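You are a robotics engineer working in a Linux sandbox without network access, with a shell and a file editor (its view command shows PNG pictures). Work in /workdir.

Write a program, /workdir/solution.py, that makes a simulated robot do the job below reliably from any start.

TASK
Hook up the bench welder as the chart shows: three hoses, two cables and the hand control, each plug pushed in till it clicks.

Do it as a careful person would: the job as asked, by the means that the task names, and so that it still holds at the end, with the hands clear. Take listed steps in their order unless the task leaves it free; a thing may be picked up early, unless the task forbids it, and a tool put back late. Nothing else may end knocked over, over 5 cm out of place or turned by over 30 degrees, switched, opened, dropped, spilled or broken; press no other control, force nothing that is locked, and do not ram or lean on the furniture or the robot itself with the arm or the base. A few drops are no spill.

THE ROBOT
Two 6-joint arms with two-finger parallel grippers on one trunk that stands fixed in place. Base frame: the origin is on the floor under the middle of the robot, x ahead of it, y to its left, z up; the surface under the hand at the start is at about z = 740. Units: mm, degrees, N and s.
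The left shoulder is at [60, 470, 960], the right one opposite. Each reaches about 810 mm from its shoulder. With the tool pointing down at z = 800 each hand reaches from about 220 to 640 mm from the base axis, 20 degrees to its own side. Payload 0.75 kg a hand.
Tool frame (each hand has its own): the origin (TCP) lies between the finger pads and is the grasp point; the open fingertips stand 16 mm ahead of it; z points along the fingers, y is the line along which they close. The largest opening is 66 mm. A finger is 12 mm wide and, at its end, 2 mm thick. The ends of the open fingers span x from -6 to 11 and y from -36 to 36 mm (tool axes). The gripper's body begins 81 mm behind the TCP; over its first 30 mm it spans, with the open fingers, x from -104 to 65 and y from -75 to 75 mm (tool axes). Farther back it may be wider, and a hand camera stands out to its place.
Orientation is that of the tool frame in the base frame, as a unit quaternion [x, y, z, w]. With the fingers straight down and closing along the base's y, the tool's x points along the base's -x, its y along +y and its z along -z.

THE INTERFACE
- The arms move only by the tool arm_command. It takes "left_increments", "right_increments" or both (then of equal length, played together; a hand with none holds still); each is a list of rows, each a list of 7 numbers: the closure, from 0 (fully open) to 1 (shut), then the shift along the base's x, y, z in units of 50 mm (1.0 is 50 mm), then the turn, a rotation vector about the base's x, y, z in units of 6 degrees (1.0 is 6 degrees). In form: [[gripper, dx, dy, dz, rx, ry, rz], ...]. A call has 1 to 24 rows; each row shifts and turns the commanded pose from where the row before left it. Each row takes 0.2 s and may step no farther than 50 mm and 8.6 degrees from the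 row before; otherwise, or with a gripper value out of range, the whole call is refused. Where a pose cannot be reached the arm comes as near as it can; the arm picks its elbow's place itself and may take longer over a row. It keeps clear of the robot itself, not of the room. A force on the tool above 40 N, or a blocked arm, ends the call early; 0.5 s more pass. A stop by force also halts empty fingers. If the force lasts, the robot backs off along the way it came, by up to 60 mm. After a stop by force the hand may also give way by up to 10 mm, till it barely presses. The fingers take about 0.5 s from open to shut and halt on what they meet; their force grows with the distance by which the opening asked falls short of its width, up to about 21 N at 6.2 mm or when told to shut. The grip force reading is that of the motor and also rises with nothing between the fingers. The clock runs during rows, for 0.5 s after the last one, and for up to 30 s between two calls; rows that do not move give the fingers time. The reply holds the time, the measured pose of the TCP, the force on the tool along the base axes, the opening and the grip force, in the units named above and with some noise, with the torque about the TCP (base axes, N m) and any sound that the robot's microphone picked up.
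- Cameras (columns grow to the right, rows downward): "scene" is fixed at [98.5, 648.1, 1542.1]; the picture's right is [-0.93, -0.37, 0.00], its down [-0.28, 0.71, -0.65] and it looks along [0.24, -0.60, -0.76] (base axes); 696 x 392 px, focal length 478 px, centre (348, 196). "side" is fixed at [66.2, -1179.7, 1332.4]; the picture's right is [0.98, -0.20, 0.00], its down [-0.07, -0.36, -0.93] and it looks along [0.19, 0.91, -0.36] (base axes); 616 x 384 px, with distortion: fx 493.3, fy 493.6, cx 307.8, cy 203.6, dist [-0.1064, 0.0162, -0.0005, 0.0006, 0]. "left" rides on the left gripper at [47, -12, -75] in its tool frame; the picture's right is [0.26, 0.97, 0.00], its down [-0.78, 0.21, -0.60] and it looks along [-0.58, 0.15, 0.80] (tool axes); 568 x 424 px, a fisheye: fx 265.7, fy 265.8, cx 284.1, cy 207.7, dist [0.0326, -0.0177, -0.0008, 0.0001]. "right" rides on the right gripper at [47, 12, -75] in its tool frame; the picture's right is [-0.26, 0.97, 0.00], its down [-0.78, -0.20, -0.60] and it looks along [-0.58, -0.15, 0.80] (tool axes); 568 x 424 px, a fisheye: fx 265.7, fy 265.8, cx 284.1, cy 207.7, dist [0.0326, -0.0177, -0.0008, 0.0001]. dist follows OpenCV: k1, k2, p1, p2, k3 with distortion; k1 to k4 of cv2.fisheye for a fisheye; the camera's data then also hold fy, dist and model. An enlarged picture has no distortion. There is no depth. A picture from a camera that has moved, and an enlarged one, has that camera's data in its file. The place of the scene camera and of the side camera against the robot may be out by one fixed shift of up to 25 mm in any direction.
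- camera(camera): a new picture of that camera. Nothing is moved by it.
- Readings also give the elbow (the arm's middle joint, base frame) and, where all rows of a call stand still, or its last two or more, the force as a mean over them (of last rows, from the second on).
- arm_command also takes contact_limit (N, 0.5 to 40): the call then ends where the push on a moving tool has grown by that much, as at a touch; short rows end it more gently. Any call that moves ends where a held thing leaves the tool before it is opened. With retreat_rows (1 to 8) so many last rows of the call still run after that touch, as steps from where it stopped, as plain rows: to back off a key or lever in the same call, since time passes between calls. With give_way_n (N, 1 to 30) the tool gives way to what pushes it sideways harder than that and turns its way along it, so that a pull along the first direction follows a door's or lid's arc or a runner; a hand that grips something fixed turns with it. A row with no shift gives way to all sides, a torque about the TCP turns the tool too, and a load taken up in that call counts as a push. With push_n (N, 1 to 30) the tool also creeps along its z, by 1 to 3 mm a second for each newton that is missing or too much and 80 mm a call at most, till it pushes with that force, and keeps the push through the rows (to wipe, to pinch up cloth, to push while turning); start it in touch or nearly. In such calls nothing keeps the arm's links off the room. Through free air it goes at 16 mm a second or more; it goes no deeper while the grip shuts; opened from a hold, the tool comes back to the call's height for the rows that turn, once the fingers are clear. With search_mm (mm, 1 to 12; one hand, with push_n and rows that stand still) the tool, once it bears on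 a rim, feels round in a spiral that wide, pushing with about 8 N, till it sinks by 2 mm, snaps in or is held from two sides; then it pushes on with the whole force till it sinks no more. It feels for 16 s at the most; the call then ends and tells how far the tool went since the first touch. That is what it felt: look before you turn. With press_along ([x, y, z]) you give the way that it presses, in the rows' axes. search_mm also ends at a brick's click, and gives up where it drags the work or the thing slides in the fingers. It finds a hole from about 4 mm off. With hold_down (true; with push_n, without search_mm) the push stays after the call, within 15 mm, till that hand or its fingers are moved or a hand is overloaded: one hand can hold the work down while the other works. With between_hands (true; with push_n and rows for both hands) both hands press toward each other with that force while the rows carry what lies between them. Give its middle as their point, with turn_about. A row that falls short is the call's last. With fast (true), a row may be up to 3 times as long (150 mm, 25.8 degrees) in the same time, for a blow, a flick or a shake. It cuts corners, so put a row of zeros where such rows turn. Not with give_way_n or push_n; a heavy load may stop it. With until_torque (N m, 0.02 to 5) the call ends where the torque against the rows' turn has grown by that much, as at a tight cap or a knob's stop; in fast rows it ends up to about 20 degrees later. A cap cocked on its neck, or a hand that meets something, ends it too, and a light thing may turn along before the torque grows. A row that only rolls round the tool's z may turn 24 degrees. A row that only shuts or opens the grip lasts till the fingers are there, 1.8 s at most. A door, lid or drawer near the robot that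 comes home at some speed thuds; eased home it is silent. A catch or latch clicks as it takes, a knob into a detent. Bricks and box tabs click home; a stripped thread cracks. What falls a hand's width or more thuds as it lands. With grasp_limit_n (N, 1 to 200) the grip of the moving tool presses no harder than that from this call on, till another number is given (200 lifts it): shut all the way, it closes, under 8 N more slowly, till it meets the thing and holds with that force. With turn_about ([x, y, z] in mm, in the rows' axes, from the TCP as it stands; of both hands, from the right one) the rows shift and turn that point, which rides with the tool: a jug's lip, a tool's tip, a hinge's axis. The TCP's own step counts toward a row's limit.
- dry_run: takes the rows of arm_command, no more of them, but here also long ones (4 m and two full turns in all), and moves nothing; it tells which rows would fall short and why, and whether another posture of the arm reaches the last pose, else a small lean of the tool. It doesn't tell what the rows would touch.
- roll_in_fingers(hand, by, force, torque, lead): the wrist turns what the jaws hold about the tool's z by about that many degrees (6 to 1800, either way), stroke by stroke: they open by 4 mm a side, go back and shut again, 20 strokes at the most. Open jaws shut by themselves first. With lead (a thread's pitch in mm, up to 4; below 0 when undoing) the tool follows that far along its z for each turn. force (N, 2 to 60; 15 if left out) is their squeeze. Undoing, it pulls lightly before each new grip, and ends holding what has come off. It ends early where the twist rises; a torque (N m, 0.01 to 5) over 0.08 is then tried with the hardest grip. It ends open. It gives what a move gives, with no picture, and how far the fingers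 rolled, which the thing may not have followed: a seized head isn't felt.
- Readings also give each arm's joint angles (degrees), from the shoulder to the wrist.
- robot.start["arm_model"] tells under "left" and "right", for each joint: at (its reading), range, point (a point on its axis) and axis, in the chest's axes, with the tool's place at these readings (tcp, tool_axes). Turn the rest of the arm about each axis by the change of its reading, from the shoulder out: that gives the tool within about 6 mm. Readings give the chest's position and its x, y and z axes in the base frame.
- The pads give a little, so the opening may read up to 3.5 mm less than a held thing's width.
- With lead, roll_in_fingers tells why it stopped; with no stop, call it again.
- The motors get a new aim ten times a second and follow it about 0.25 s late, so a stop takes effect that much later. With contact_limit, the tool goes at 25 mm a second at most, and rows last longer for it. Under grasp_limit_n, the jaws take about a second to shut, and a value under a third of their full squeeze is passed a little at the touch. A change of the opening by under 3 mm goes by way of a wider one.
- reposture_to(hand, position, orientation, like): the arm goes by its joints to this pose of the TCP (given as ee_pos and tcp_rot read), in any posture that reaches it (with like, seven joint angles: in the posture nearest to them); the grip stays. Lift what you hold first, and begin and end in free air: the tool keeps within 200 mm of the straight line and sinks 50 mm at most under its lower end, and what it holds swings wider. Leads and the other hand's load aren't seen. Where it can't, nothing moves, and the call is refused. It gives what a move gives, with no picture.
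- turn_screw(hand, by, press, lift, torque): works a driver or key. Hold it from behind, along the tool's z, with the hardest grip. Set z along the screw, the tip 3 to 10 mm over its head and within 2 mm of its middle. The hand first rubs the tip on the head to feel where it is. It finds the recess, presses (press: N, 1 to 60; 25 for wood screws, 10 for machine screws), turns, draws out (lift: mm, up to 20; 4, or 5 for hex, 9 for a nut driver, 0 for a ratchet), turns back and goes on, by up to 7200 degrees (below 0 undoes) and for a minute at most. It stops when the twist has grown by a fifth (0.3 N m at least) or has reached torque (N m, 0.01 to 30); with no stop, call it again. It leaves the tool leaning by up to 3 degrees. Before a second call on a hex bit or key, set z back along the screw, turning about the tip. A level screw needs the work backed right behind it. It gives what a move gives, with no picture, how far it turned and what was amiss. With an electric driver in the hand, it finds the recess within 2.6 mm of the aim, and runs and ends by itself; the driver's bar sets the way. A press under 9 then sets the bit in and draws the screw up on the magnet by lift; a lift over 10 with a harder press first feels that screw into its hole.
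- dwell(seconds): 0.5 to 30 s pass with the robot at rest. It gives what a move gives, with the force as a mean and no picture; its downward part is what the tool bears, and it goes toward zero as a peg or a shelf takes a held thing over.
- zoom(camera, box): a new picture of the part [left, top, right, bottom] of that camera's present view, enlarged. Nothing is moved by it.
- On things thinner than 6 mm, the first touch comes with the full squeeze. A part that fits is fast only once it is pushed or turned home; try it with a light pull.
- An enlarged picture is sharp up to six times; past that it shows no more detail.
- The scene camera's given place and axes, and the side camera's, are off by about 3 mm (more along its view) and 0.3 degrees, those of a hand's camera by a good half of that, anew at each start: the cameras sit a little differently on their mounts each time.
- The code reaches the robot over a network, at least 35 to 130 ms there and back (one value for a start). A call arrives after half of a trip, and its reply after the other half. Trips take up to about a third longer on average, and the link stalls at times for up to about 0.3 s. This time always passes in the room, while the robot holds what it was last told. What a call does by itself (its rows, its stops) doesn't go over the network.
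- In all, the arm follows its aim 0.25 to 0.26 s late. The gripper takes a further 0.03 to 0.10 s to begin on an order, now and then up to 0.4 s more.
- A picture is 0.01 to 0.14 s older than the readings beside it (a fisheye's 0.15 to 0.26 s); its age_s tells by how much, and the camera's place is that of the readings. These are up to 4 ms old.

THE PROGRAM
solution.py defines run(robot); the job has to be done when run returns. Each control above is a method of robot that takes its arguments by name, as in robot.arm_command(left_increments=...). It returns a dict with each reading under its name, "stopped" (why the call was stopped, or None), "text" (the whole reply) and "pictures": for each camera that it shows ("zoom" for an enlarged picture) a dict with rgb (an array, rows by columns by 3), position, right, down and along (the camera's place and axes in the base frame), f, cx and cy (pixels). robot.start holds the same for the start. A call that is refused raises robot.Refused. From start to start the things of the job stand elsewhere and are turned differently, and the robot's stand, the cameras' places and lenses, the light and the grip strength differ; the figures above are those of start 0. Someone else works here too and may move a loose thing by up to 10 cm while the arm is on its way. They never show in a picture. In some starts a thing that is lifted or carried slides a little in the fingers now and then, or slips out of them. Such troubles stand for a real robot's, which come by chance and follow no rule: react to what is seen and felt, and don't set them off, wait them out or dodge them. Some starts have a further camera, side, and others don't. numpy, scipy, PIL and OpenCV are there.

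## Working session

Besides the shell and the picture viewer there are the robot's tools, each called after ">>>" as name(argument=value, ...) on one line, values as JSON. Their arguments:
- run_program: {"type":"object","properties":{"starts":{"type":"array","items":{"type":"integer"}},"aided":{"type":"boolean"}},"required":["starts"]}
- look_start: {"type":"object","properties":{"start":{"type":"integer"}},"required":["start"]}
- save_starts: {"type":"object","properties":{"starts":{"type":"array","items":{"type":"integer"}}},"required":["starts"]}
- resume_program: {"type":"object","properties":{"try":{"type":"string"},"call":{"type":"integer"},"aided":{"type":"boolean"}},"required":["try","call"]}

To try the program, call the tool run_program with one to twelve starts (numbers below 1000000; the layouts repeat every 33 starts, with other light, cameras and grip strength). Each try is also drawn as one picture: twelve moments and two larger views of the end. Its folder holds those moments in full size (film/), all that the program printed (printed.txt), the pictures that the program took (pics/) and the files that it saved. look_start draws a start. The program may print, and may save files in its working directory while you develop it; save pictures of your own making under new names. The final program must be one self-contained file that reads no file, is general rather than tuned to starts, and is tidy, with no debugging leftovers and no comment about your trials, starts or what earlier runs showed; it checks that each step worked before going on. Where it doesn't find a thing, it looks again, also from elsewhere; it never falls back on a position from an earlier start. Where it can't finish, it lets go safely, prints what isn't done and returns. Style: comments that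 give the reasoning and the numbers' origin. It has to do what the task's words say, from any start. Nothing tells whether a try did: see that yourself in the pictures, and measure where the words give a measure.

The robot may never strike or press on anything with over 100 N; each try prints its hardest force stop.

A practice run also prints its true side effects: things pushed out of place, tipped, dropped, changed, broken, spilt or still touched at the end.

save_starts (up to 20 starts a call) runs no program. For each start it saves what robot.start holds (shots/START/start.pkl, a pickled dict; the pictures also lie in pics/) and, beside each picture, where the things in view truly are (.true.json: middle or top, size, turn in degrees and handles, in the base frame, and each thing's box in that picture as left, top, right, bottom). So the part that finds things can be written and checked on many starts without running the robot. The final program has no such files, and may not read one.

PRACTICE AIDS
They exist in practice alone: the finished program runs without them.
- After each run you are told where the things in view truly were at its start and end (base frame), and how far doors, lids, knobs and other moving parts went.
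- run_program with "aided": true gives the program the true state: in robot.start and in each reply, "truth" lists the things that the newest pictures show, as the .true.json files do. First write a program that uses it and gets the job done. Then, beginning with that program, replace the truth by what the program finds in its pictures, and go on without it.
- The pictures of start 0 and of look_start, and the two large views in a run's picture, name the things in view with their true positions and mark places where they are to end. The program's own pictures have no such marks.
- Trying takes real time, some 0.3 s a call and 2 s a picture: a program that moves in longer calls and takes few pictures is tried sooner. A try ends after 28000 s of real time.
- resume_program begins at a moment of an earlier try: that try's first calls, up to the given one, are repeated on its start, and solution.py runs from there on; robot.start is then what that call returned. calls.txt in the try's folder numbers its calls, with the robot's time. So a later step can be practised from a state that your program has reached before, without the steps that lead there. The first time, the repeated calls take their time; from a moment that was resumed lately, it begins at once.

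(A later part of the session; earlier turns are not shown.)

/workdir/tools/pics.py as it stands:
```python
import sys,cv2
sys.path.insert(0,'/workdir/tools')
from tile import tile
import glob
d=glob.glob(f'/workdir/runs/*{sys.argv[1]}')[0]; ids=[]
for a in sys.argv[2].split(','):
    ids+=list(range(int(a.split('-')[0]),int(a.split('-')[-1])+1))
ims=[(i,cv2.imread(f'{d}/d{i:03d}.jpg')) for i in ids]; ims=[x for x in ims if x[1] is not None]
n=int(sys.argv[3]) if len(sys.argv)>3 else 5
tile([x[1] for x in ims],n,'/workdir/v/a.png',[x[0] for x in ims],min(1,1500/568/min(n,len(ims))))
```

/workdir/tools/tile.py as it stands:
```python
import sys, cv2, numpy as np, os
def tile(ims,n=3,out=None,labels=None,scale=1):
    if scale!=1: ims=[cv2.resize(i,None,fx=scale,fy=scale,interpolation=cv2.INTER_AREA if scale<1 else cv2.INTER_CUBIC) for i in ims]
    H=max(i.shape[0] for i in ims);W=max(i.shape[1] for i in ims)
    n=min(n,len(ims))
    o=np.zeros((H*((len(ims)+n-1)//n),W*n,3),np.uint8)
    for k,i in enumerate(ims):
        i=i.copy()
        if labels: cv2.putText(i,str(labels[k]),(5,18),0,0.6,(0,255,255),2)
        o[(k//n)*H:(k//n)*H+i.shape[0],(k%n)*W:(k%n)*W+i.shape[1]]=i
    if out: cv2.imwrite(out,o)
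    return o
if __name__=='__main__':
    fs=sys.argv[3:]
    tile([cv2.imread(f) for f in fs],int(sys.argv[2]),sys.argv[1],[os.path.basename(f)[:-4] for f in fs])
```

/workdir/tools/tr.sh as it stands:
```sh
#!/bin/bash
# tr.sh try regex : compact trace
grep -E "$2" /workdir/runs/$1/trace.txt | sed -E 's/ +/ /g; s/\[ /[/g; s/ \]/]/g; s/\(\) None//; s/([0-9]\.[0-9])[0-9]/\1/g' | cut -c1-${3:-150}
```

>>> run_program(starts=[476,509,575,707,740,773,534,567,540,573,606,550])

```text
start 476: the program ran to its end; ended at 2403 s after 1091 calls; force stops 4, the hardest at 40 N; side effects: none; picture: runs/049_start476/film.png
truly, at the start (base frame, mm): blue hose middle [345.0, 208.0, 746.0]; blue plug middle [431.0, 267.0, 748.0], turned -93.0 degrees; blue plug middle [419.0, 141.0, 748.0], turned -91.0 degrees; red hose middle [358.0, 208.0, 744.0]; red plug middle [471.0, 339.0, 748.0], turned -85.0 degrees; red plug middle [484.0, 89.0, 748.0], turned -89.0 degrees; green hose middle [285.0, -37.0, 747.0]; green plug middle [376.0, -7.0, 748.0], turned -108.0 degrees; green plug middle [342.0, -113.0, 747.0], turned -107.0 degrees; black cable middle [330.0, -72.0, 747.0]; black plug middle [455.0, 34.0, 751.0], turned -95.0 degrees; black plug middle [438.0, -197.0, 751.0], turned -95.0 degrees; yellow cable middle [339.0, -355.0, 745.0]; yellow plug middle [441.0, -322.0, 751.0], turned -112.0 degrees; yellow plug middle [389.0, -450.0, 751.0], turned -112.0 degrees; grey lead middle [319.0, -266.0, 745.0]
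truly, at the end (base frame, mm): blue hose middle [428.0, 230.0, 791.0]; blue plug middle [507.0, 295.0, 795.0], turned -90.0 degrees; blue plug middle [507.0, 165.0, 795.0], turned -90.0 degrees; red hose middle [392.0, 232.0, 772.0]; red plug middle [507.0, 357.0, 795.0], turned -90.0 degrees; red plug middle [507.0, 105.0, 795.0], turned -90.0 degrees; green hose middle [465.0, -41.0, 805.0]; green plug middle [507.0, -15.0, 795.0], turned -91.0 degrees; green plug middle [517.0, -113.0, 795.0], turned -95.0 degrees; black cable middle [456.0, -156.0, 777.0]; black plug middle [395.0, -33.0, 751.0], turned -115.0 degrees; black plug middle [510.0, -172.0, 795.0], turned 88.0 degrees; yellow cable middle [407.0, -382.0, 767.0]; yellow plug middle [472.0, -300.0, 751.0], turned -80.0 degrees; yellow plug middle [503.0, -441.0, 795.0], turned -89.0 degrees; grey lead middle [391.0, -266.0, 767.0]
Not done: the black plug is not in the torch block's POWER socket: the arm was stopped.
Not done: the yellow plug is not in the welder's PLUS socket: the socket does not show.

start 509: the program ran to its end; ended at 775 s after 392 calls; force stops 0; side effects: none; picture: runs/049_start509/film.png
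truly, at the start (base frame, mm): blue hose middle [345.0, 208.0, 746.0]; blue plug middle [431.0, 267.0, 748.0], turned -93.0 degrees; blue plug middle [419.0, 141.0, 748.0], turned -91.0 degrees; red hose middle [358.0, 208.0, 744.0]; red plug middle [470.0, 339.0, 748.0], turned -85.0 degrees; red plug middle [484.0, 89.0, 748.0], turned -89.0 degrees; green hose middle [285.0, -37.0, 747.0]; green plug middle [376.0, -7.0, 748.0], turned -108.0 degrees; green plug middle [342.0, -113.0, 747.0], turned -107.0 degrees; black cable middle [330.0, -72.0, 747.0]; black plug middle [455.0, 34.0, 751.0], turned -95.0 degrees; black plug middle [438.0, -197.0, 751.0], turned -95.0 degrees; yellow cable middle [339.0, -355.0, 745.0]; yellow plug middle [441.0, -322.0, 751.0], turned -112.0 degrees; yellow plug middle [389.0, -450.0, 751.0], turned -112.0 degrees; grey lead middle [319.0, -266.0, 745.0]
truly, at the end (base frame, mm): blue hose middle [428.0, 230.0, 791.0]; blue plug middle [507.0, 295.0, 795.0], turned -90.0 degrees; blue plug middle [507.0, 165.0, 795.0], turned -90.0 degrees; red hose middle [391.0, 232.0, 774.0]; red plug middle [507.0, 357.0, 795.0], turned -90.0 degrees; red plug middle [507.0, 105.0, 795.0], turned -90.0 degrees; green hose middle [431.0, -66.0, 789.0]; green plug middle [508.0, -15.0, 795.0], turned -90.0 degrees; green plug middle [508.0, -127.0, 795.0], turned -92.0 degrees; black cable middle [400.0, -93.0, 790.0]; black plug middle [503.0, 44.0, 795.0], turned -88.0 degrees; black plug middle [503.0, -187.0, 795.0], turned -88.0 degrees; yellow cable middle [421.0, -370.0, 789.0]; yellow plug middle [503.0, -302.0, 795.0], turned -90.0 degrees; yellow plug middle [503.0, -440.0, 795.0], turned -90.0 degrees; grey lead middle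 [385.0, -275.0, 768.0]
All eleven plugs have clicked and are still in.

start 575: the program ran to its end; ended at 912 s after 467 calls; force stops 0; side effects: none; picture: runs/049_start575/film.png
truly, at the start (base frame, mm): blue hose middle [345.0, 208.0, 746.0]; blue plug middle [431.0, 267.0, 748.0], turned -93.0 degrees; blue plug middle [419.0, 141.0, 748.0], turned -91.0 degrees; red hose middle [358.0, 208.0, 744.0]; red plug middle [470.0, 339.0, 748.0], turned -85.0 degrees; red plug middle [484.0, 89.0, 748.0], turned -89.0 degrees; green hose middle [285.0, -37.0, 747.0]; green plug middle [376.0, -7.0, 748.0], turned -108.0 degrees; green plug middle [342.0, -113.0, 747.0], turned -107.0 degrees; black cable middle [330.0, -72.0, 747.0]; black plug middle [455.0, 34.0, 751.0], turned -95.0 degrees; black plug middle [438.0, -197.0, 751.0], turned -95.0 degrees; yellow cable middle [339.0, -355.0, 745.0]; yellow plug middle [441.0, -322.0, 751.0], turned -112.0 degrees; yellow plug middle [389.0, -450.0, 751.0], turned -112.0 degrees; grey lead middle [319.0, -266.0, 745.0]
truly, at the end (base frame, mm): blue hose middle [427.0, 231.0, 791.0]; blue plug middle [507.0, 295.0, 795.0], turned -90.0 degrees; blue plug middle [507.0, 165.0, 795.0], turned -90.0 degrees; red hose middle [392.0, 232.0, 774.0]; red plug middle [507.0, 357.0, 795.0], turned -90.0 degrees; red plug middle [507.0, 105.0, 795.0], turned -90.0 degrees; green hose middle [431.0, -64.0, 791.0]; green plug middle [508.0, -15.0, 795.0], turned -91.0 degrees; green plug middle [508.0, -127.0, 795.0], turned -92.0 degrees; black cable middle [397.0, -99.0, 791.0]; black plug middle [503.0, 44.0, 795.0], turned -89.0 degrees; black plug middle [502.0, -187.0, 795.0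], turned -88.0 degrees; yellow cable middle [421.0, -370.0, 789.0]; yellow plug middle [503.0, -302.0, 795.0], turned -90.0 degrees; yellow plug middle [503.0, -440.0, 795.0], turned -90.0 degrees; grey lead middle [385.0, -275.0, 768.0]
All eleven plugs have clicked and are still in.

start 707: the program ran to its end; ended at 812 s after 404 calls; force stops 0; side effects: none; picture: runs/049_start707/film.png
truly, at the start (base frame, mm): blue hose middle [345.0, 208.0, 746.0]; blue plug middle [431.0, 267.0, 748.0], turned -93.0 degrees; blue plug middle [419.0, 141.0, 748.0], turned -91.0 degrees; red hose middle [358.0, 208.0, 744.0]; red plug middle [471.0, 339.0, 748.0], turned -85.0 degrees; red plug middle [484.0, 89.0, 748.0], turned -89.0 degrees; green hose middle [285.0, -37.0, 747.0]; green plug middle [376.0, -7.0, 748.0], turned -108.0 degrees; green plug middle [342.0, -113.0, 747.0], turned -107.0 degrees; black cable middle [330.0, -72.0, 747.0]; black plug middle [455.0, 34.0, 751.0], turned -95.0 degrees; black plug middle [438.0, -197.0, 751.0], turned -95.0 degrees; yellow cable middle [339.0, -355.0, 745.0]; yellow plug middle [441.0, -322.0, 751.0], turned -112.0 degrees; yellow plug middle [389.0, -450.0, 751.0], turned -112.0 degrees; grey lead middle [319.0, -266.0, 745.0]
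truly, at the end (base frame, mm): blue hose middle [427.0, 230.0, 791.0]; blue plug middle [507.0, 295.0, 795.0], turned -90.0 degrees; blue plug middle [506.0, 165.0, 795.0], turned -89.0 degrees; red hose middle [392.0, 232.0, 773.0]; red plug middle [508.0, 357.0, 795.0], turned -90.0 degrees; red plug middle [508.0, 105.0, 795.0], turned -90.0 degrees; green hose middle [431.0, -67.0, 790.0]; green plug middle [508.0, -15.0, 795.0], turned -90.0 degrees; green plug middle [508.0, -128.0, 795.0], turned -91.0 degrees; black cable middle [399.0, -95.0, 790.0]; black plug middle [503.0, 44.0, 795.0], turned -89.0 degrees; black plug middle [503.0, -187.0, 795.0], turned -88.0 degrees; yellow cable middle [421.0, -370.0, 788.0]; yellow plug middle [503.0, -302.0, 795.0], turned -90.0 degrees; yellow plug middle [503.0, -440.0, 795.0], turned -90.0 degrees; grey lead middle [385.0, -274.0, 768.0]
All eleven plugs have clicked and are still in.

start 740: the program ran to its end; ended at 776 s after 390 calls; force stops 0; side effects: none; picture: runs/049_start740/film.png
truly, at the start (base frame, mm): blue hose middle [345.0, 208.0, 746.0]; blue plug middle [431.0, 267.0, 748.0], turned -93.0 degrees; blue plug middle [419.0, 141.0, 748.0], turned -91.0 degrees; red hose middle [358.0, 208.0, 744.0]; red plug middle [471.0, 339.0, 748.0], turned -85.0 degrees; red plug middle [484.0, 89.0, 748.0], turned -89.0 degrees; green hose middle [285.0, -37.0, 747.0]; green plug middle [376.0, -7.0, 748.0], turned -108.0 degrees; green plug middle [342.0, -113.0, 747.0], turned -107.0 degrees; black cable middle [330.0, -72.0, 747.0]; black plug middle [455.0, 34.0, 751.0], turned -95.0 degrees; black plug middle [438.0, -197.0, 751.0], turned -95.0 degrees;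 yellow cable middle [339.0, -355.0, 745.0]; yellow plug middle [441.0, -322.0, 751.0], turned -112.0 degrees; yellow plug middle [389.0, -450.0, 751.0], turned -112.0 degrees; grey lead middle [319.0, -266.0, 745.0]
truly, at the end (base frame, mm): blue hose middle [428.0, 230.0, 791.0]; blue plug middle [508.0, 295.0, 795.0], turned -90.0 degrees; blue plug middle [507.0, 165.0, 795.0], turned -89.0 degrees; red hose middle [391.0, 232.0, 773.0]; red plug middle [508.0, 357.0, 795.0], turned -90.0 degrees; red plug middle [507.0, 105.0, 795.0], turned -90.0 degrees; green hose middle [430.0, -67.0, 791.0]; green plug middle [508.0, -15.0, 795.0], turned -90.0 degrees; green plug middle [508.0, -127.0, 795.0], turned -91.0 degrees; black cable middle [399.0, -95.0, 792.0]; black plug middle [503.0, 45.0, 795.0], turned -90.0 degrees; black plug middle [503.0, -186.0, 795.0], turned -89.0 degrees; yellow cable middle [421.0, -370.0, 789.0]; yellow plug middle [503.0, -302.0, 795.0], turned -90.0 degrees; yellow plug middle [503.0, -440.0, 795.0], turned -90.0 degrees; grey lead middle [385.0, -275.0, 768.0]
All eleven plugs have clicked and are still in.

start 773: the program ran to its end; ended at 2055 s after 717 calls; force stops 4, the hardest at 40 N; side effects: none; picture: runs/049_start773/film.png
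truly, at the start (base frame, mm): blue hose middle [345.0, 208.0, 746.0]; blue plug middle [431.0, 267.0, 748.0], turned -93.0 degrees; blue plug middle [419.0, 141.0, 748.0], turned -91.0 degrees; red hose middle [358.0, 208.0, 744.0]; red plug middle [470.0, 339.0, 748.0], turned -85.0 degrees; red plug middle [484.0, 89.0, 748.0], turned -89.0 degrees; green hose middle [285.0, -37.0, 747.0]; green plug middle [376.0, -7.0, 748.0], turned -108.0 degrees; green plug middle [342.0, -113.0, 747.0], turned -107.0 degrees; black cable middle [330.0, -72.0, 747.0]; black plug middle [455.0, 34.0, 751.0], turned -95.0 degrees; black plug middle [438.0, -197.0, 751.0], turned -95.0 degrees; yellow cable middle [339.0, -355.0, 745.0]; yellow plug middle [441.0, -322.0, 751.0], turned -112.0 degrees; yellow plug middle [389.0, -450.0, 751.0], turned -112.0 degrees; grey lead middle [319.0, -266.0, 745.0]
truly, at the end (base frame, mm): blue hose middle [428.0, 230.0, 790.0]; blue plug middle [508.0, 295.0, 795.0], turned -90.0 degrees; blue plug middle [507.0, 165.0, 795.0], turned -90.0 degrees; red hose middle [392.0, 232.0, 774.0]; red plug middle [507.0, 357.0, 795.0], turned -90.0 degrees; red plug middle [507.0, 105.0, 795.0], turned -90.0 degrees; green hose middle [430.0, -72.0, 786.0]; green plug middle [505.0, -15.0, 794.0], turned -90.0 degrees; green plug middle [508.0, -128.0, 795.0], turned -90.0 degrees; black cable middle [387.0, -70.0, 777.0]; black plug middle [503.0, 45.0, 795.0], turned -90.0 degrees; black plug middle [502.0, -186.0, 794.0], turned -89.0 degrees; yellow cable middle [421.0, -370.0, 788.0]; yellow plug middle [503.0, -302.0, 795.0], turned -90.0 degrees; yellow plug middle [503.0, -440.0, 795.0], turned -90.0 degrees; grey lead middle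 [385.0, -273.0, 768.0]
All eleven plugs have clicked and are still in.

start 534: the program ran to its end; ended at 874 s after 441 calls; force stops 0; side effects: none; picture: runs/049_start534/film.png
truly, at the start (base frame, mm): blue hose middle [281.0, 292.0, 744.0]; blue plug middle [338.0, 378.0, 748.0], turned -73.0 degrees; blue plug middle [377.0, 254.0, 748.0], turned -73.0 degrees; red hose middle [280.0, 326.0, 744.0]; red plug middle [386.0, 462.0, 748.0], turned -85.0 degrees; red plug middle [409.0, 211.0, 748.0], turned -85.0 degrees; green hose middle [338.0, 72.0, 744.0]; green plug middle [428.0, 104.0, 747.0], turned -106.0 degrees; green plug middle [397.0, -4.0, 747.0], turned -106.0 degrees; black cable middle [337.0, 55.0, 744.0]; black plug middle [457.0, 168.0, 751.0], turned -91.0 degrees; black plug middle [452.0, -63.0, 751.0], turned -91.0 degrees; yellow cable middle [300.0, -203.0, 747.0]; yellow plug middle [361.0, -112.0, 751.0], turned -88.0 degrees; yellow plug middle [366.0, -250.0, 751.0], turned -88.0 degrees; grey lead middle [329.0, -161.0, 745.0]
truly, at the end (base frame, mm): blue hose middle [468.0, 324.0, 791.0]; blue plug middle [583.0, 372.0, 795.0], turned -72.0 degrees; blue plug middle [507.0, 265.0, 795.0], turned -90.0 degrees; red hose middle [416.0, 314.0, 769.0]; red plug middle [562.0, 429.0, 795.0], turned -70.0 degrees; red plug middle [507.0, 205.0, 795.0], turned -90.0 degrees; green hose middle [433.0, 30.0, 790.0]; green plug middle [508.0, 85.0, 795.0], turned -90.0 degrees; green plug middle [513.0, -31.0, 795.0], turned -96.0 degrees; black cable middle [385.0, 34.0, 778.0]; black plug middle [503.0, 145.0, 795.0], turned -90.0 degrees; black plug middle [502.0, -88.0, 795.0], turned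 -96.0 degrees; yellow cable middle [432.0, -287.0, 789.0]; yellow plug middle [489.0, -204.0, 795.0], turned -96.0 degrees; yellow plug middle [503.0, -340.0, 795.0], turned -90.0 degrees; grey lead middle [377.0, -167.0, 768.0]
All eleven plugs have clicked and are still in.

start 567: the program ran to its end; ended at 809 s after 400 calls; force stops 0; side effects: none; picture: runs/049_start567/film.png
truly, at the start (base frame, mm): blue hose middle [281.0, 292.0, 744.0]; blue plug middle [338.0, 378.0, 748.0], turned -73.0 degrees; blue plug middle [377.0, 254.0, 748.0], turned -73.0 degrees; red hose middle [280.0, 326.0, 744.0]; red plug middle [386.0, 462.0, 748.0], turned -85.0 degrees; red plug middle [409.0, 211.0, 748.0], turned -85.0 degrees; green hose middle [338.0, 72.0, 744.0]; green plug middle [428.0, 104.0, 747.0], turned -106.0 degrees; green plug middle [397.0, -4.0, 747.0], turned -106.0 degrees; black cable middle [337.0, 56.0, 744.0]; black plug middle [457.0, 168.0, 751.0], turned -91.0 degrees; black plug middle [452.0, -63.0, 751.0], turned -91.0 degrees; yellow cable middle [300.0, -202.0, 747.0]; yellow plug middle [361.0, -112.0, 751.0], turned -88.0 degrees; yellow plug middle [366.0, -250.0, 751.0], turned -88.0 degrees; grey lead middle [329.0, -161.0, 745.0]
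truly, at the end (base frame, mm): blue hose middle [468.0, 323.0, 792.0]; blue plug middle [582.0, 371.0, 795.0], turned -72.0 degrees; blue plug middle [507.0, 265.0, 795.0], turned -90.0 degrees; red hose middle [416.0, 314.0, 768.0]; red plug middle [561.0, 429.0, 795.0], turned -71.0 degrees; red plug middle [507.0, 205.0, 795.0], turned -90.0 degrees; green hose middle [433.0, 30.0, 790.0]; green plug middle [508.0, 85.0, 795.0], turned -90.0 degrees; green plug middle [513.0, -31.0, 795.0], turned -96.0 degrees; black cable middle [385.0, 34.0, 777.0]; black plug middle [503.0, 145.0, 795.0], turned -90.0 degrees; black plug middle [501.0, -88.0, 794.0], turned -96.0 degrees; yellow cable middle [432.0, -287.0, 789.0]; yellow plug middle [489.0, -203.0, 795.0], turned -96.0 degrees; yellow plug middle [503.0, -340.0, 795.0], turned -90.0 degrees; grey lead middle [375.0, -166.0, 768.0]
All eleven plugs have clicked and are still in.

start 540: the program ran to its end; ended at 729 s after 392 calls; force stops 0; side effects: none; picture: runs/049_start540/film.png
truly, at the start (base frame, mm): blue hose middle [290.0, 357.0, 748.0]; blue plug middle [365.0, 423.0, 748.0], turned -87.0 degrees; blue plug middle [376.0, 313.0, 749.0], turned -77.0 degrees; red hose middle [300.0, 369.0, 747.0]; red plug middle [403.0, 497.0, 748.0], turned -92.0 degrees; red plug middle [428.0, 247.0, 748.0], turned -86.0 degrees; green hose middle [338.0, 68.0, 744.0]; green plug middle [403.0, 139.0, 747.0], turned -79.0 degrees; green plug middle [424.0, 28.0, 747.0], turned -79.0 degrees; black cable middle [243.0, 85.0, 744.0]; black plug middle [369.0, 191.0, 751.0], turned -94.0 degrees; black plug middle [351.0, -40.0, 751.0], turned -94.0 degrees; yellow cable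 middle [258.0, -258.0, 746.0]; yellow plug middle [293.0, -186.0, 751.0], turned -68.0 degrees; yellow plug middle [346.0, -312.0, 751.0], turned -67.0 degrees; grey lead middle [257.0, -111.0, 745.0]
truly, at the end (base frame, mm): blue hose middle [372.0, 380.0, 789.0]; blue plug middle [445.0, 448.0, 795.0], turned -91.0 degrees; blue plug middle [457.0, 315.0, 795.0], turned -91.0 degrees; red hose middle [350.0, 389.0, 789.0]; red plug middle [446.0, 510.0, 795.0], turned -91.0 degrees; red plug middle [457.0, 255.0, 795.0], turned -89.0 degrees; green hose middle [381.0, 79.0, 791.0]; green plug middle [458.0, 135.0, 795.0], turned -90.0 degrees; green plug middle [459.0, 22.0, 795.0], turned -90.0 degrees; black cable middle [337.0, 80.0, 778.0]; black plug middle [453.0, 195.0, 795.0], turned -90.0 degrees; black plug middle [453.0, -36.0, 794.0], turned -90.0 degrees; yellow cable middle [392.0, -205.0, 792.0]; yellow plug middle [453.0, -152.0, 795.0], turned -90.0 degrees; yellow plug middle [453.0, -290.0, 795.0], turned -90.0 degrees; grey lead middle [336.0, -123.0, 768.0]
All eleven plugs have clicked and are still in.

start 573: the program ran to its end; ended at 774 s after 399 calls; force stops 0; side effects: none; picture: runs/049_start573/film.png
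truly, at the start (base frame, mm): blue hose middle [290.0, 357.0, 748.0]; blue plug middle [365.0, 423.0, 748.0], turned -87.0 degrees; blue plug middle [376.0, 313.0, 749.0], turned -77.0 degrees; red hose middle [300.0, 369.0, 747.0]; red plug middle [403.0, 497.0, 748.0], turned -92.0 degrees; red plug middle [428.0, 247.0, 748.0], turned -86.0 degrees; green hose middle [338.0, 68.0, 744.0]; green plug middle [403.0, 139.0, 747.0], turned -79.0 degrees; green plug middle [424.0, 28.0, 747.0], turned -79.0 degrees; black cable middle [243.0, 85.0, 744.0]; black plug middle [369.0, 191.0, 751.0], turned -94.0 degrees; black plug middle [351.0, -40.0, 751.0], turned -94.0 degrees; yellow cable middle [258.0, -258.0, 746.0]; yellow plug middle [293.0, -186.0, 751.0], turned -68.0 degrees; yellow plug middle [346.0, -312.0, 751.0], turned -67.0 degrees; grey lead middle [257.0, -111.0, 745.0]
truly, at the end (base frame, mm): blue hose middle [371.0, 380.0, 788.0]; blue plug middle [444.0, 448.0, 795.0], turned -90.0 degrees; blue plug middle [457.0, 315.0, 795.0], turned -90.0 degrees; red hose middle [350.0, 389.0, 789.0]; red plug middle [446.0, 510.0, 795.0], turned -91.0 degrees; red plug middle [457.0, 255.0, 795.0], turned -89.0 degrees; green hose middle [381.0, 79.0, 790.0]; green plug middle [458.0, 135.0, 795.0], turned -90.0 degrees; green plug middle [458.0, 22.0, 795.0], turned -90.0 degrees; black cable middle [337.0, 80.0, 778.0]; black plug middle [453.0, 195.0, 795.0], turned -90.0 degrees; black plug middle [453.0, -36.0, 795.0], turned -90.0 degrees; yellow cable middle [393.0, -205.0, 792.0]; yellow plug middle [453.0, -152.0, 795.0], turned -90.0 degrees; yellow plug middle [453.0, -290.0, 795.0], turned -90.0 degrees; grey lead middle [335.0,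 -123.0, 768.0]
All eleven plugs have clicked and are still in.

start 606: the program ran to its end; ended at 716 s after 388 calls; force stops 0; side effects: none; picture: runs/049_start606/film.png
truly, at the start (base frame, mm): blue hose middle [290.0, 357.0, 748.0]; blue plug middle [365.0, 423.0, 748.0], turned -87.0 degrees; blue plug middle [376.0, 313.0, 749.0], turned -77.0 degrees; red hose middle [300.0, 369.0, 747.0]; red plug middle [403.0, 497.0, 748.0], turned -92.0 degrees; red plug middle [428.0, 247.0, 748.0], turned -86.0 degrees; green hose middle [338.0, 68.0, 744.0]; green plug middle [403.0, 139.0, 747.0], turned -79.0 degrees; green plug middle [424.0, 28.0, 747.0], turned -79.0 degrees; black cable middle [243.0, 85.0, 744.0]; black plug middle [369.0, 191.0, 751.0], turned -94.0 degrees; black plug middle [351.0, -40.0, 751.0], turned -94.0 degrees; yellow cable middle [258.0, -258.0, 746.0]; yellow plug middle [293.0, -186.0, 751.0], turned -68.0 degrees; yellow plug middle [346.0, -312.0, 751.0], turned -67.0 degrees; grey lead middle [257.0, -111.0, 745.0]
truly, at the end (base frame, mm): blue hose middle [371.0, 380.0, 789.0]; blue plug middle [445.0, 448.0, 795.0], turned -90.0 degrees; blue plug middle [457.0, 315.0, 795.0], turned -90.0 degrees; red hose middle [350.0, 387.0, 789.0]; red plug middle [446.0, 510.0, 795.0], turned -91.0 degrees; red plug middle [458.0, 255.0, 795.0], turned -90.0 degrees; green hose middle [381.0, 79.0, 791.0]; green plug middle [459.0, 135.0, 795.0], turned -90.0 degrees; green plug middle [459.0, 22.0, 795.0], turned -90.0 degrees; black cable middle [337.0, 80.0, 778.0]; black plug middle [453.0, 195.0, 795.0], turned -90.0 degrees; black plug middle [453.0, -36.0, 794.0], turned -90.0 degrees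; yellow cable middle [392.0, -205.0, 792.0]; yellow plug middle [453.0, -152.0, 795.0], turned -90.0 degrees; yellow plug middle [453.0, -290.0, 795.0], turned -90.0 degrees; grey lead middle [335.0, -125.0, 768.0]
All eleven plugs have clicked and are still in.

start 550: the program ran to its end; ended at 938 s after 431 calls; force stops 0; side effects: none; picture: runs/049_start550/film.png
truly, at the start (base frame, mm): blue hose middle [311.0, 319.0, 748.0]; blue plug middle [378.0, 394.0, 748.0], turned -81.0 degrees; blue plug middle [402.0, 279.0, 749.0], turned -74.0 degrees; red hose middle [326.0, 331.0, 746.0]; red plug middle [425.0, 463.0, 748.0], turned -90.0 degrees; red plug middle [459.0, 214.0, 748.0], turned -85.0 degrees; green hose middle [371.0, -20.0, 744.0]; green plug middle [431.0, 55.0, 747.0], turned -75.0 degrees; green plug middle [460.0, -55.0, 747.0], turned -75.0 degrees; black cable middle [259.0, 80.0, 744.0]; black plug middle [407.0, 152.0, 751.0], turned -108.0 degrees; black plug middle [334.0, -67.0, 751.0], turned -108.0 degrees; yellow cable middle [315.0, -331.0, 745.0]; yellow plug middle [348.0, -229.0, 751.0], turned -58.0 degrees; yellow plug middle [421.0, -346.0, 751.0], turned -58.0 degrees; grey lead middle [326.0, -139.0, 745.0]
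truly, at the end (base frame, mm): blue hose middle [415.0, 322.0, 788.0]; blue plug middle [483.0, 387.0, 795.0], turned -90.0 degrees; blue plug middle [508.0, 265.0, 795.0], turned -90.0 degrees; red hose middle [393.0, 331.0, 788.0]; red plug middle [484.0, 449.0, 795.0], turned -90.0 degrees; red plug middle [507.0, 205.0, 795.0], turned -89.0 degrees; green hose middle [435.0, 31.0, 790.0]; green plug middle [508.0, 85.0, 795.0], turned -90.0 degrees; green plug middle [518.0, -22.0, 795.0], turned -92.0 degrees; black cable middle [389.0, 34.0, 778.0]; black plug middle [503.0, 145.0, 795.0], turned -90.0 degrees; black plug middle [511.0, -80.0, 795.0], turned -92.0 degrees; yellow cable middle [424.0, -265.0, 788.0]; yellow plug middle [505.0, -196.0, 795.0], turned -92.0 degrees; yellow plug middle [503.0, -340.0, 795.0], turned -90.0 degrees; grey lead middle [387.0, -157.0, 768.0]
All eleven plugs have clicked and are still in.
```

```bash
cd /workdir; ls src; for s in 476 773; do echo "#### $s"; tools/tr.sh 049_start$s '=====|SETBACK|SIDESTEP|OVER|close |lay down|ROLL|DRAWN|EVENT.*(pop|thud|stopped|force)' 130 | awk '/green/{f=1} f' | head -95; done
```

```text
a_kin.py
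b_arm.py
c_view.py
d_ring.py
e_bench.py
f_plug.py
g_find.py
h_hold.py
i_job.py
x_dev.py
#### 476
c152 p33 ===== green GAS try 0 [513.0 -18.7 795.]
c161 p36 close green [380.1 -15.2 745.1] -18.5 -5.4 support 0.8
c184 p39 ===== green GAS try 0 [511.9 -131.4 795.]
c193 p43 close green [332.8 -143.6 745.5] -71.3 -6.2 support 0.5
c201 p44 SETBACK the plug lies badly in the fingers
c203 p44 lay down [332.8 -143.6 745.5] [408.5 -44.1 747.3] [327.3 336.4 336.7]
c208 p44 ===== green GAS try 1 [511.9 -131.4 795.]
c213 p46 OVER black MINUS [421.4 -74.6 751.0] -133.4 -1.0
c215 p47 SETBACK the plug lies out of reach
c215 p47 ===== green GAS try 2 [511.9 -131.4 795.]
c222 p50 close green [454.9 -133.2 745.0] -16.1 -0.4 support 0.7
c245 p53 ===== black POWER try 0 [513.5 41.2 795.]
c258 p58 plan 81.7 right 8 0 ROLL -16
c262 p59 close black [450.5 13.7 747.8] 71.6 -0.8 support 0.5
c264 p59 SETBACK the hand came down on something
c267 p59 ===== black MINUS try 0 [511.5 -189.4 795.]
c273 p61 plan 71.9 right 16 0 ROLL 16
c276 p62 close black [471.7 -85.6 750.3] -68.1 -11.4 support 0.2
c276 p62 SETBACK the plug is no longer where it lay
c279 p62 ===== black POWER try 1 [513.5 41.2 795.]
c288 p65 close black [456.6 2.4 747.4] 60.7 -0.9 support 0.5
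c295 p65 EVENT None stopped in row 4 (right hand): the force on the tool passed its limit at 40 N (the readings are from after the
c295 p65 SETBACK the arm was stopped
c297 p65 EVENT None stopped in row 5 (right hand): the force on the tool passed its limit at 40 N (the readings are from after the
c297 p65 SETBACK in recovery the arm was stopped
c302 p65 ===== black MINUS try 1 [511.5 -189.4 795.]
c310 p68 close black [460.4 -90.0 748.6] -40.9 -13.2 support 0.6
c334 p71 ===== black POWER try 2 [513.5 41.2 795.]
c342 p74 close black [428.6 -8.3 748.2] 70.2 -0.8 support 0.5
c350 p74 EVENT None stopped in row 4 (right hand): the force on the tool passed its limit at 40 N (the readings are from after the
c350 p74 SETBACK the arm was stopped
c352 p74 lay down [428.6 -8.3 748.2] [444.0 31.5 750.8] [57.0 61.5 64.5]
c357 p74 ===== black POWER try 3 [513.5 41.2 795.]
c367 p76 EVENT None stopped in row 6 (right hand): the force on the tool passed its limit at 40 N (the readings are from after the
c367 p76 SETBACK the arm was stopped
c370 p76 ===== yellow PLUS try 0 [510.7 -305.4 795.]
c377 p78 close yellow [446.8 -332.9 748.8] -22.7 -0.4 support 0.7
c427 p85 SETBACK the pin does not find the hole
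c429 p85 lay down [446.8 -332.9 748.8] [446.6 -352.9 750.8] [43.7 48.8 51.4]
c434 p85 ===== yellow WORK try 0 [508.3 -442.9 795.]
c440 p87 close yellow [426.9 -484.2 748.8] 2.6 -0.1 support 0.7
c446 p87 SETBACK the fingers came down on something
c448 p87 lay down [426.9 -484.2 748.8] [427. -454.2 750.8] [35.6 39.1 39.2]
c453 p87 ===== yellow PLUS try 1 [510.7 -305.4 795.]
c461 p90 close yellow [436.5 -355.6 748.7] -18.2 -0.4 support 0.7
c511 p97 SETBACK the pin does not find the hole
c513 p97 lay down [436.5 -355.6 748.7] [451.9 -305.7 750.8] [53.7 56.5 58.9]
c518 p97 ===== yellow WORK try 1 [508.3 -442.9 795.]
c526 p100 close yellow [437.3 -476.0 748.9] -13.5 -0.2 support 0.7
c532 p100 SETBACK the fingers came down on something
c534 p100 lay down [437.3 -476.0 748.9] [437.3 -496.0 750.8] [46.5 51.5 51.5]
c539 p100 ===== yellow PLUS try 2 [510.7 -305.4 795.]
c547 p103 close yellow [435.6 -338.0 748.8] 9.9 -0.0 support 0.7
c552 p103 SETBACK the fingers do not hold the plug
c555 p103 ===== yellow WORK try 2 [508.3 -442.9 795.]
c565 p107 close yellow [438.9 -496.8 748.6] -2.1 -0.0 support 0.7
c571 p107 SETBACK the fingers came down on something
c573 p107 lay down [438.9 -496.8 748.6] [438.9 -456.8 750.8] [54.1 58.4 63.7]
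c578 p107 ===== yellow PLUS try 3 [510.7 -305.4 795.]
c586 p110 close yellow [439.4 -348.2 749.0] -13.4 -0.1 support 0.7
c636 p117 SETBACK the pin does not find the hole
c638 p117 lay down [439.4 -348.2 749.0] [454.7 -308.3 750.8] [44.1 45.8 51.4]
c643 p117 ===== yellow WORK try 3 [508.3 -442.9 795.]
c653 p121 close yellow [444.9 -473.2 748.6] -10.6 -0.0 support 0.7
c703 p128 SETBACK the pin does not find the hole
c705 p128 lay down [444.9 -473.2 748.6] [445.0 -433.2 750.8] [44.8 51.7 59.8]
c710 p128 ===== grey REMOTE try 0 [511.1 -247.4 795.]
c716 p130 close grey [444.0 -254.8 746.7] -4.3 0.2 support 0.6
c716 p130 SIDESTEP [-0.0 -1. -0.]
c718 p130 SETBACK the hand came down on something
c721 p130 ===== grey REMOTE try 1 [511.1 -247.4 795.]
c729 p133 close grey [430.4 -249.5 748.8] -6.8 2.0 support 0.4
c784 p148 ===== black POWER try 4 [513.5 41.2 795.]
c792 p150 EVENT None stopped in row 9 (right hand): the arm was blocked; the commanded pose is now the measured one
c792 p150 SETBACK the arm was stopped
c795 p150 ===== black POWER try 5 [513.5 41.2 795.]
c804 p152 EVENT None stopped in row 19 (right hand): the arm was blocked (forearm on something outside); the commanded pose is now
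c804 p152 SETBACK the arm was stopped
c807 p152 ===== black POWER try 6 [513.5 41.2 795.]
c816 p154 EVENT None stopped in row 11 (right hand): the arm was blocked (forearm on something outside); the commanded pose is now
c816 p154 SETBACK the arm was stopped
c819 p154 ===== yellow PLUS try 4 [510.7 -305.4 795.]
c828 p157 close yellow [458.5 -315.2 748.9] -7.0 -0.2 support 0.7
c836 p158 SETBACK the socket does not show
c838 p158 lay down [458.5 -315.2 748.9] [443.3 -345.1 750.8] [59.8 74.5 75.7]
c843 p158 ===== yellow WORK try 4 [508.3 -442.9 795.]
c851 p161 close yellow [443.7 -440.9 748.9] 19.5 -0.1 support 0.7
c889 p166 ===== yellow PLUS try 5 [510.7 -305.4 795.]
c896 p169 close yellow [474.7 -301.2 749.4] 8.2 -0.1 support 0.7
c904 p170 SETBACK the socket does not show
c906 p170 lay down [474.7 -301.2 749.4] [444.1 -391.0 750.8] [145.2 152.2 156.5]
c911 p170 ===== yellow PLUS try 6 [510.7 -305.4 795.]
c919 p173 close yellow [481.2 -307.5 749.4] 6.1 -0.2 support 0.7
c927 p174 SETBACK the socket does not show
c929 p174 lay down [481.2 -307.5 749.4] [450.9 -347.3 750.8] [71.7 84.6 87.0]
#### 773
c149 p33 ===== green GAS try 0 [513.3 -20.9 795.]
c158 p36 close green [380.4 -15.3 745.6] -17.9 -5.9 support 0.7
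c183 p39 ===== green GAS try 0 [511.8 -133.6 795.]
c192 p43 close green [331.7 -141.7 746.8] -70.7 -4.9 support 0.6
c192 p43 SIDESTEP [0.9 0.3 0.]
c201 p44 SETBACK the plug lies badly in the fingers
c203 p44 lay down [331.7 -141.7 746.8] [377.7 -62.3 747.3] [286.4 301.7 318.6]
c208 p44 ===== green GAS try 1 [511.8 -133.6 795.]
c216 p47 close green [350.7 -116.4 746.5] -55.5 -1.0 support 0.7
c239 p50 ===== black POWER try 0 [514.0 39.0 795.]
c245 p52 plan 115.2 left -16 0 ROLL -24
c249 p53 close black [500.4 41.2 749.2] 48.9 -14.3 support 0.7
c253 p53 SETBACK the fingers do not hold the plug
c256 p53 ===== black MINUS try 0 [511.0 -191.6 795.]
c267 p56 close black [492.4 -224.7 749.4] 16.1 -0.5 support 0.7
c290 p59 ===== black POWER try 1 [514.0 39.0 795.]
c321 p72 close black [499.3 23.7 748.9] 39.3 -22.1 support 0.6
c327 p72 lay down [499.3 23.7 748.9] [447.9 40.7 750.8] [54.9 65.9 68.2]
c328 p72 EVENT None stopped in row 3 (right hand): the force on the tool passed its limit at 40 N (the readings are from after the
c328 p72 SETBACK the arm was stopped
c330 p72 EVENT None stopped in row 6 (right hand): the force on the tool passed its limit at 40 N (the readings are from after the
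c330 p72 SETBACK in recovery the arm was stopped
c335 p72 ===== black POWER try 2 [514.0 39.0 795.]
c364 p84 SETBACK the plug was not found
c364 p84 ===== black POWER try 3 [514.0 39.0 795.]
c392 p96 SETBACK the plug was not found
c392 p96 ===== yellow PLUS try 0 [509.6 -307.6 795.]
c397 p98 close yellow [446.4 -333.8 750.0] -22.8 -0.1 support 0.7
c421 p101 ===== yellow WORK try 0 [506.2 -445.2 795.]
c426 p103 close yellow [404.5 -482.2 749.6] -41.0 -0.3 support 0.8
c450 p106 ===== grey REMOTE try 0 [510.3 -249.6 795.]
c455 p108 close grey [442.5 -259.3 747.6] -5.1 -0.0 support 0.6
c502 p122 ===== black POWER try 4 [514.0 39.0 795.]
c532 p135 close black [502.8 -4.4 754.0] 40.0 -10.0 support 0.1
c532 p135 SETBACK the plug is no longer where it lay
c535 p135 ===== black POWER try 5 [514.0 39.0 795.]
c563 p147 SETBACK the plug was not found
c563 p147 ===== black POWER try 6 [514.0 39.0 795.]
c591 p159 SETBACK the plug was not found
c614 p170 ===== black POWER try 7 [514.0 39.0 795.]
c644 p183 close black [491.7 -26.0 750.7] 1.2 -30.8 support 0.4
c649 p183 DRAWN OUT
c652 p183 EVENT None stopped in row 4 (right hand): the force on the tool passed its limit at 40 N (the readings are from after th
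c652 p183 SETBACK the arm was stopped
c654 p183 EVENT None stopped in row 7 (right hand): the force on the tool passed its limit at 40 N (the readings are from after th
c654 p183 SETBACK in recovery the arm was stopped
c659 p183 ===== black POWER try 8 [514.0 39.0 795.]
c668 p186 close black [456.6 -79.5 748.3] -26.8 -13.3 support 0.6
```

```bash
cd /workdir; for s in 509 575 707 740 534 567 540 573 606 550; do echo "#### $s"; tools/tr.sh 049_start$s 'SETBACK|SIDESTEP|OVER|ROLL|DRAWN|EVENT.*(pop|thud|stopped|force)' 100 ; done
```

```text
#### 509
c192 p43 SIDESTEP [0.9 0.3 0.]
c222 p48 plan 48.7 right 0 0 ROLL -16
#### 575
c195 p43 SIDESTEP [0.9 0.3 0.]
c204 p44 SETBACK the plug lies badly in the fingers
c219 p47 SIDESTEP [0.9 0.3 0.]
c249 p52 plan 106.6 left -16 0 ROLL -24
c260 p54 SETBACK the plug lies badly in the fingers
c306 p62 plan 58.1 left 0 3 ROLL -24
c313 p63 DRAWN OUT
#### 707
c193 p43 SIDESTEP [0.9 0.3 0.]
#### 740
c192 p43 SIDESTEP [0.9 0.3 0.]
#### 534
c73 p21 SETBACK the hand came down on something
c145 p35 SIDESTEP [0.2 0.9 0.]
c153 p35 EVENT None stopped in row 7 (left hand): the held thing left the tool; the commanded pose i
c153 p35 SETBACK the arm was stopped
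c164 p38 SIDESTEP [0.3 0.9 0.]
c228 p48 EVENT None stopped in row 6 (left hand): the held thing left the tool; the commanded pose i
c228 p48 SETBACK the arm was stopped
#### 567
c74 p21 SETBACK the hand came down on something
c146 p35 SIDESTEP [0.0 1. 0.]
#### 540
#### 573
#### 606
#### 550
c102 p28 SETBACK the plug was not found
```

```bash
cd /workdir; python3 tools/pics.py 049_start476 42-50,57-59,62,64-68,73-76 4; tools/tr.sh 049_start476 '.' 190 | grep -v ' plug black' | awk '/===== black POWER try 1/{f=1} f' | head -75
```

```text
c279 p62 ===== black POWER try 1 [513.5 41.2 795.]
c282 p63 inspect black POWER [-9.4 -0.4 -2.1] 0.1 hole [-2.0 -0.8 -1.3] empty True OPEN
c284 p64 plan 35.6 right 0 3 0
c288 p65 close black [456.6 2.4 747.4] 60.7 -0.9 support 0.5
c289 p65 down 18 [-1.4 0.5 17.2]
c290 p65 down 7.5 [1.2 1.5 9.0]
c291 p65 down -1.5 [1.4 -0.5 -0.8]
c291 p65 touch [1.4 -0.5 -0.8] [-5.7 -4.3 6.9]
c293 p65 shut [-0.0 2.3 0.6] [0.4 1.3 0.2] 21.6 [25.5 -0. -10.1]
c294 p65 depth 10.1
c295 p65 EVENT None stopped in row 4 (right hand): the force on the tool passed its limit at 40 N (the readings are from after the stop); the commanded pose is now the measured one
c295 p65 SETBACK the arm was stopped
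c297 p65 EVENT None stopped in row 5 (right hand): the force on the tool passed its limit at 40 N (the readings are from after the stop); the commanded pose is now the measured one
c297 p65 SETBACK in recovery the arm was stopped
c302 p65 ===== black MINUS try 1 [511.5 -189.4 795.]
c305 p66 inspect black MINUS [7.0 0.2 1.9] 0.0 hole [-0.6 -1.0 -1.3] empty True OPEN
c307 p67 plan 27.3 right 8 3 0
c310 p68 close black [460.4 -90.0 748.6] -40.9 -13.2 support 0.6
c311 p68 down 18 [0.0 -11.1 22.6]
c312 p68 down 7.5 [-1.8 -2.7 9.9]
c313 p68 down -1.5 [2.0 -0.4 3.4]
c313 p68 touch [2.0 -0.4 3.4] [-5.5 -7.1 4.9]
c315 p68 shut [2.4 -1.0 3.3] [7.5 12.5 -0.3] 20.5 [26. -0. -15.6]
c316 p68 depth 7.1
c318 p69 fits [27.4 -0.1 -15.7] [57.0 -2.1 -4.9] 0.7 [27.5 -0.1 -15.7] [57.0 -2.1 -4.9] 0.6
c318 p69 ring [-0.8 -0.5 -1.4] 0.6 tip [-25.8 6.4 -8.6]
c321 p70 fits [27.5 -0.1 -15.7] [57.0 -2.1 -4.9] 0.7 [27.3 -0.1 -15.8] [57.0 -2.2 -5.2] 0.6
c321 p70 ring [-0.9 -0.9 -1.7] 0.4 tip [-12.0 -0.0 -0.6]
c324 p70 enter 0 0 [-2.9 -0.4 -1.1] [5.0 -0.7 -0.6] [-6.7 -4.0 3.3]
c325 p70 push 4 [0. 0.] [-10.2 -0.7 -0.6] [-9.6 -5.5 3.6]
c326 p70 push 9 [0. 0.] [-5.5 -1.2 -0.2] [-10.1 -2.7 2.5]
c327 p70 push 14 [1.2 0.] [-2.7 -1.4 -0.4] [-18.6 -7.1 3.4]
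c328 p70 EVENT snap None
c328 p70 push 18 [3.1 0.] [2.0 -1.4 -0.4] [-24.6 -9.0 3.8]
c334 p71 inspect black MINUS [0.6 -0. -0.5] 0.6 hole [-0.5 -1.0 -1.2] empty False DONE
c334 p71 ===== black POWER try 2 [513.5 41.2 795.]
c336 p72 inspect black POWER [-8.6 -0.7 -2.5] 0.1 hole [-2.0 -0.7 -1.9] empty True OPEN
c338 p73 plan 13.9 right 0 0 0
c342 p74 close black [428.6 -8.3 748.2] 70.2 -0.8 support 0.5
c343 p74 down 18 [0.2 -0.3 18.9]
c344 p74 down 7.5 [-0.8 -0.5 5.7]
c345 p74 down -1.5 [0.0 -0.2 -0.5]
c345 p74 touch [0.0 -0.2 -0.5] [-7.9 -6.9 7.6]
c347 p74 shut [0.3 0.2 -0.3] [2.9 2.3 -0.3] 21.0 [24.3 0. -8.8]
c348 p74 depth 11.1
c350 p74 EVENT None stopped in row 4 (right hand): the force on the tool passed its limit at 40 N (the readings are from after the stop); the commanded pose is now the measured one
c350 p74 SETBACK the arm was stopped
c352 p74 lay down [428.6 -8.3 748.2] [444.0 31.5 750.8] [57.0 61.5 64.5]
c357 p74 ===== black POWER try 3 [513.5 41.2 795.]
c360 p75 inspect black POWER [-7.4 -0.0 -3.3] 0.1 hole [-2.0 -1.0 -1.5] empty True OPEN
c363 p76 plan 45.6 right -8 6 0
c367 p76 EVENT None stopped in row 6 (right hand): the force on the tool passed its limit at 40 N (the readings are from after the stop); the commanded pose is now the measured one
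c367 p76 SETBACK the arm was stopped
c370 p76 ===== yellow PLUS try 0 [510.7 -305.4 795.]
c374 p77 plug yellow 0 [446.5 -332.9 748.9] -22.7 -0.3 score 1.5 support 0.7 merit 0.3 lead aslant
c374 p77 plug yellow 0 [394.9 -462.6 747.3] -22.4 0.5 score 1.4 support 0.8 merit 0.4 aslant
c374 p77 plug grey 0 [443.4 -255.0 746.6] -4.4 0.3 score 1.3 support 0.6 merit 0.2 lead aslant
c374 p77 neighbour [443.4 -255.0 746.6] on top False covered False shadow False
c374 p77 plan 0.0 right 0 0 0
c377 p78 close yellow [446.8 -332.9 748.8] -22.7 -0.4 support 0.7
c378 p78 down 18 [-6.0 -4.9 16.9]
c379 p78 down 7.5 [-8. -4.8 4.9]
c380 p78 down -1.5 [-8.2 -4.8 0.0]
c380 p78 touch [-8.2 -4.8 0.0] [-14.1 -5.8 18.3]
c382 p78 shut [-12.3 -8.8 0.6] [3.1 2.5 0.1] 20.2 [33.2 0. -7.2]
c383 p78 depth 11.8
c385 p79 fits [32.4 -0.0 -9.4] [57.2 -1.9 1.8] 0.7 [32.4 -0.0 -9.4] [57.2 -1.8 1.8] 0.7
c385 p79 ring [-0.9 -0.9 -2.1] 0.8 tip [-31.7 1.8 -22.6]
c388 p80 fits [32.4 -0.0 -9.4] [57.2 -1.8 1.9] 0.7 [32.4 -0.0 -9.4] [57.2 -1.8 1.9] 0.7
c388 p80 ring [-1.1 -1.1 -2.3] 0.3 tip [-16.9 -5.8 -7.5]
c391 p80 enter 0 0 [-8.8 -4.5 -6.8] [1.7 -8.0 -5.1] [-6.0 -2.8 4.0]
c392 p80 enter 0 3 [-8.8 -4.5 -6.8] [1.5 -9. -1.9] [3.9 2.9 -6.5]
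c395 p81 fits [32.4 0.0 -9.4] [57.2 -1.5 1.9] 0.7 [32.4 0.0 -9.4] [57.2 -1.6 1.9] 0.7
c395 p81 ring [-1.2 -0.9 -1.9] 0.3 tip [-16.5 -5.0 -5.9]
c398 p81 enter 1 0 [-8.8 -5.5 -5.7] [1.9 -8.9 -3.9] [-7.9 -2.3 4.5]
```

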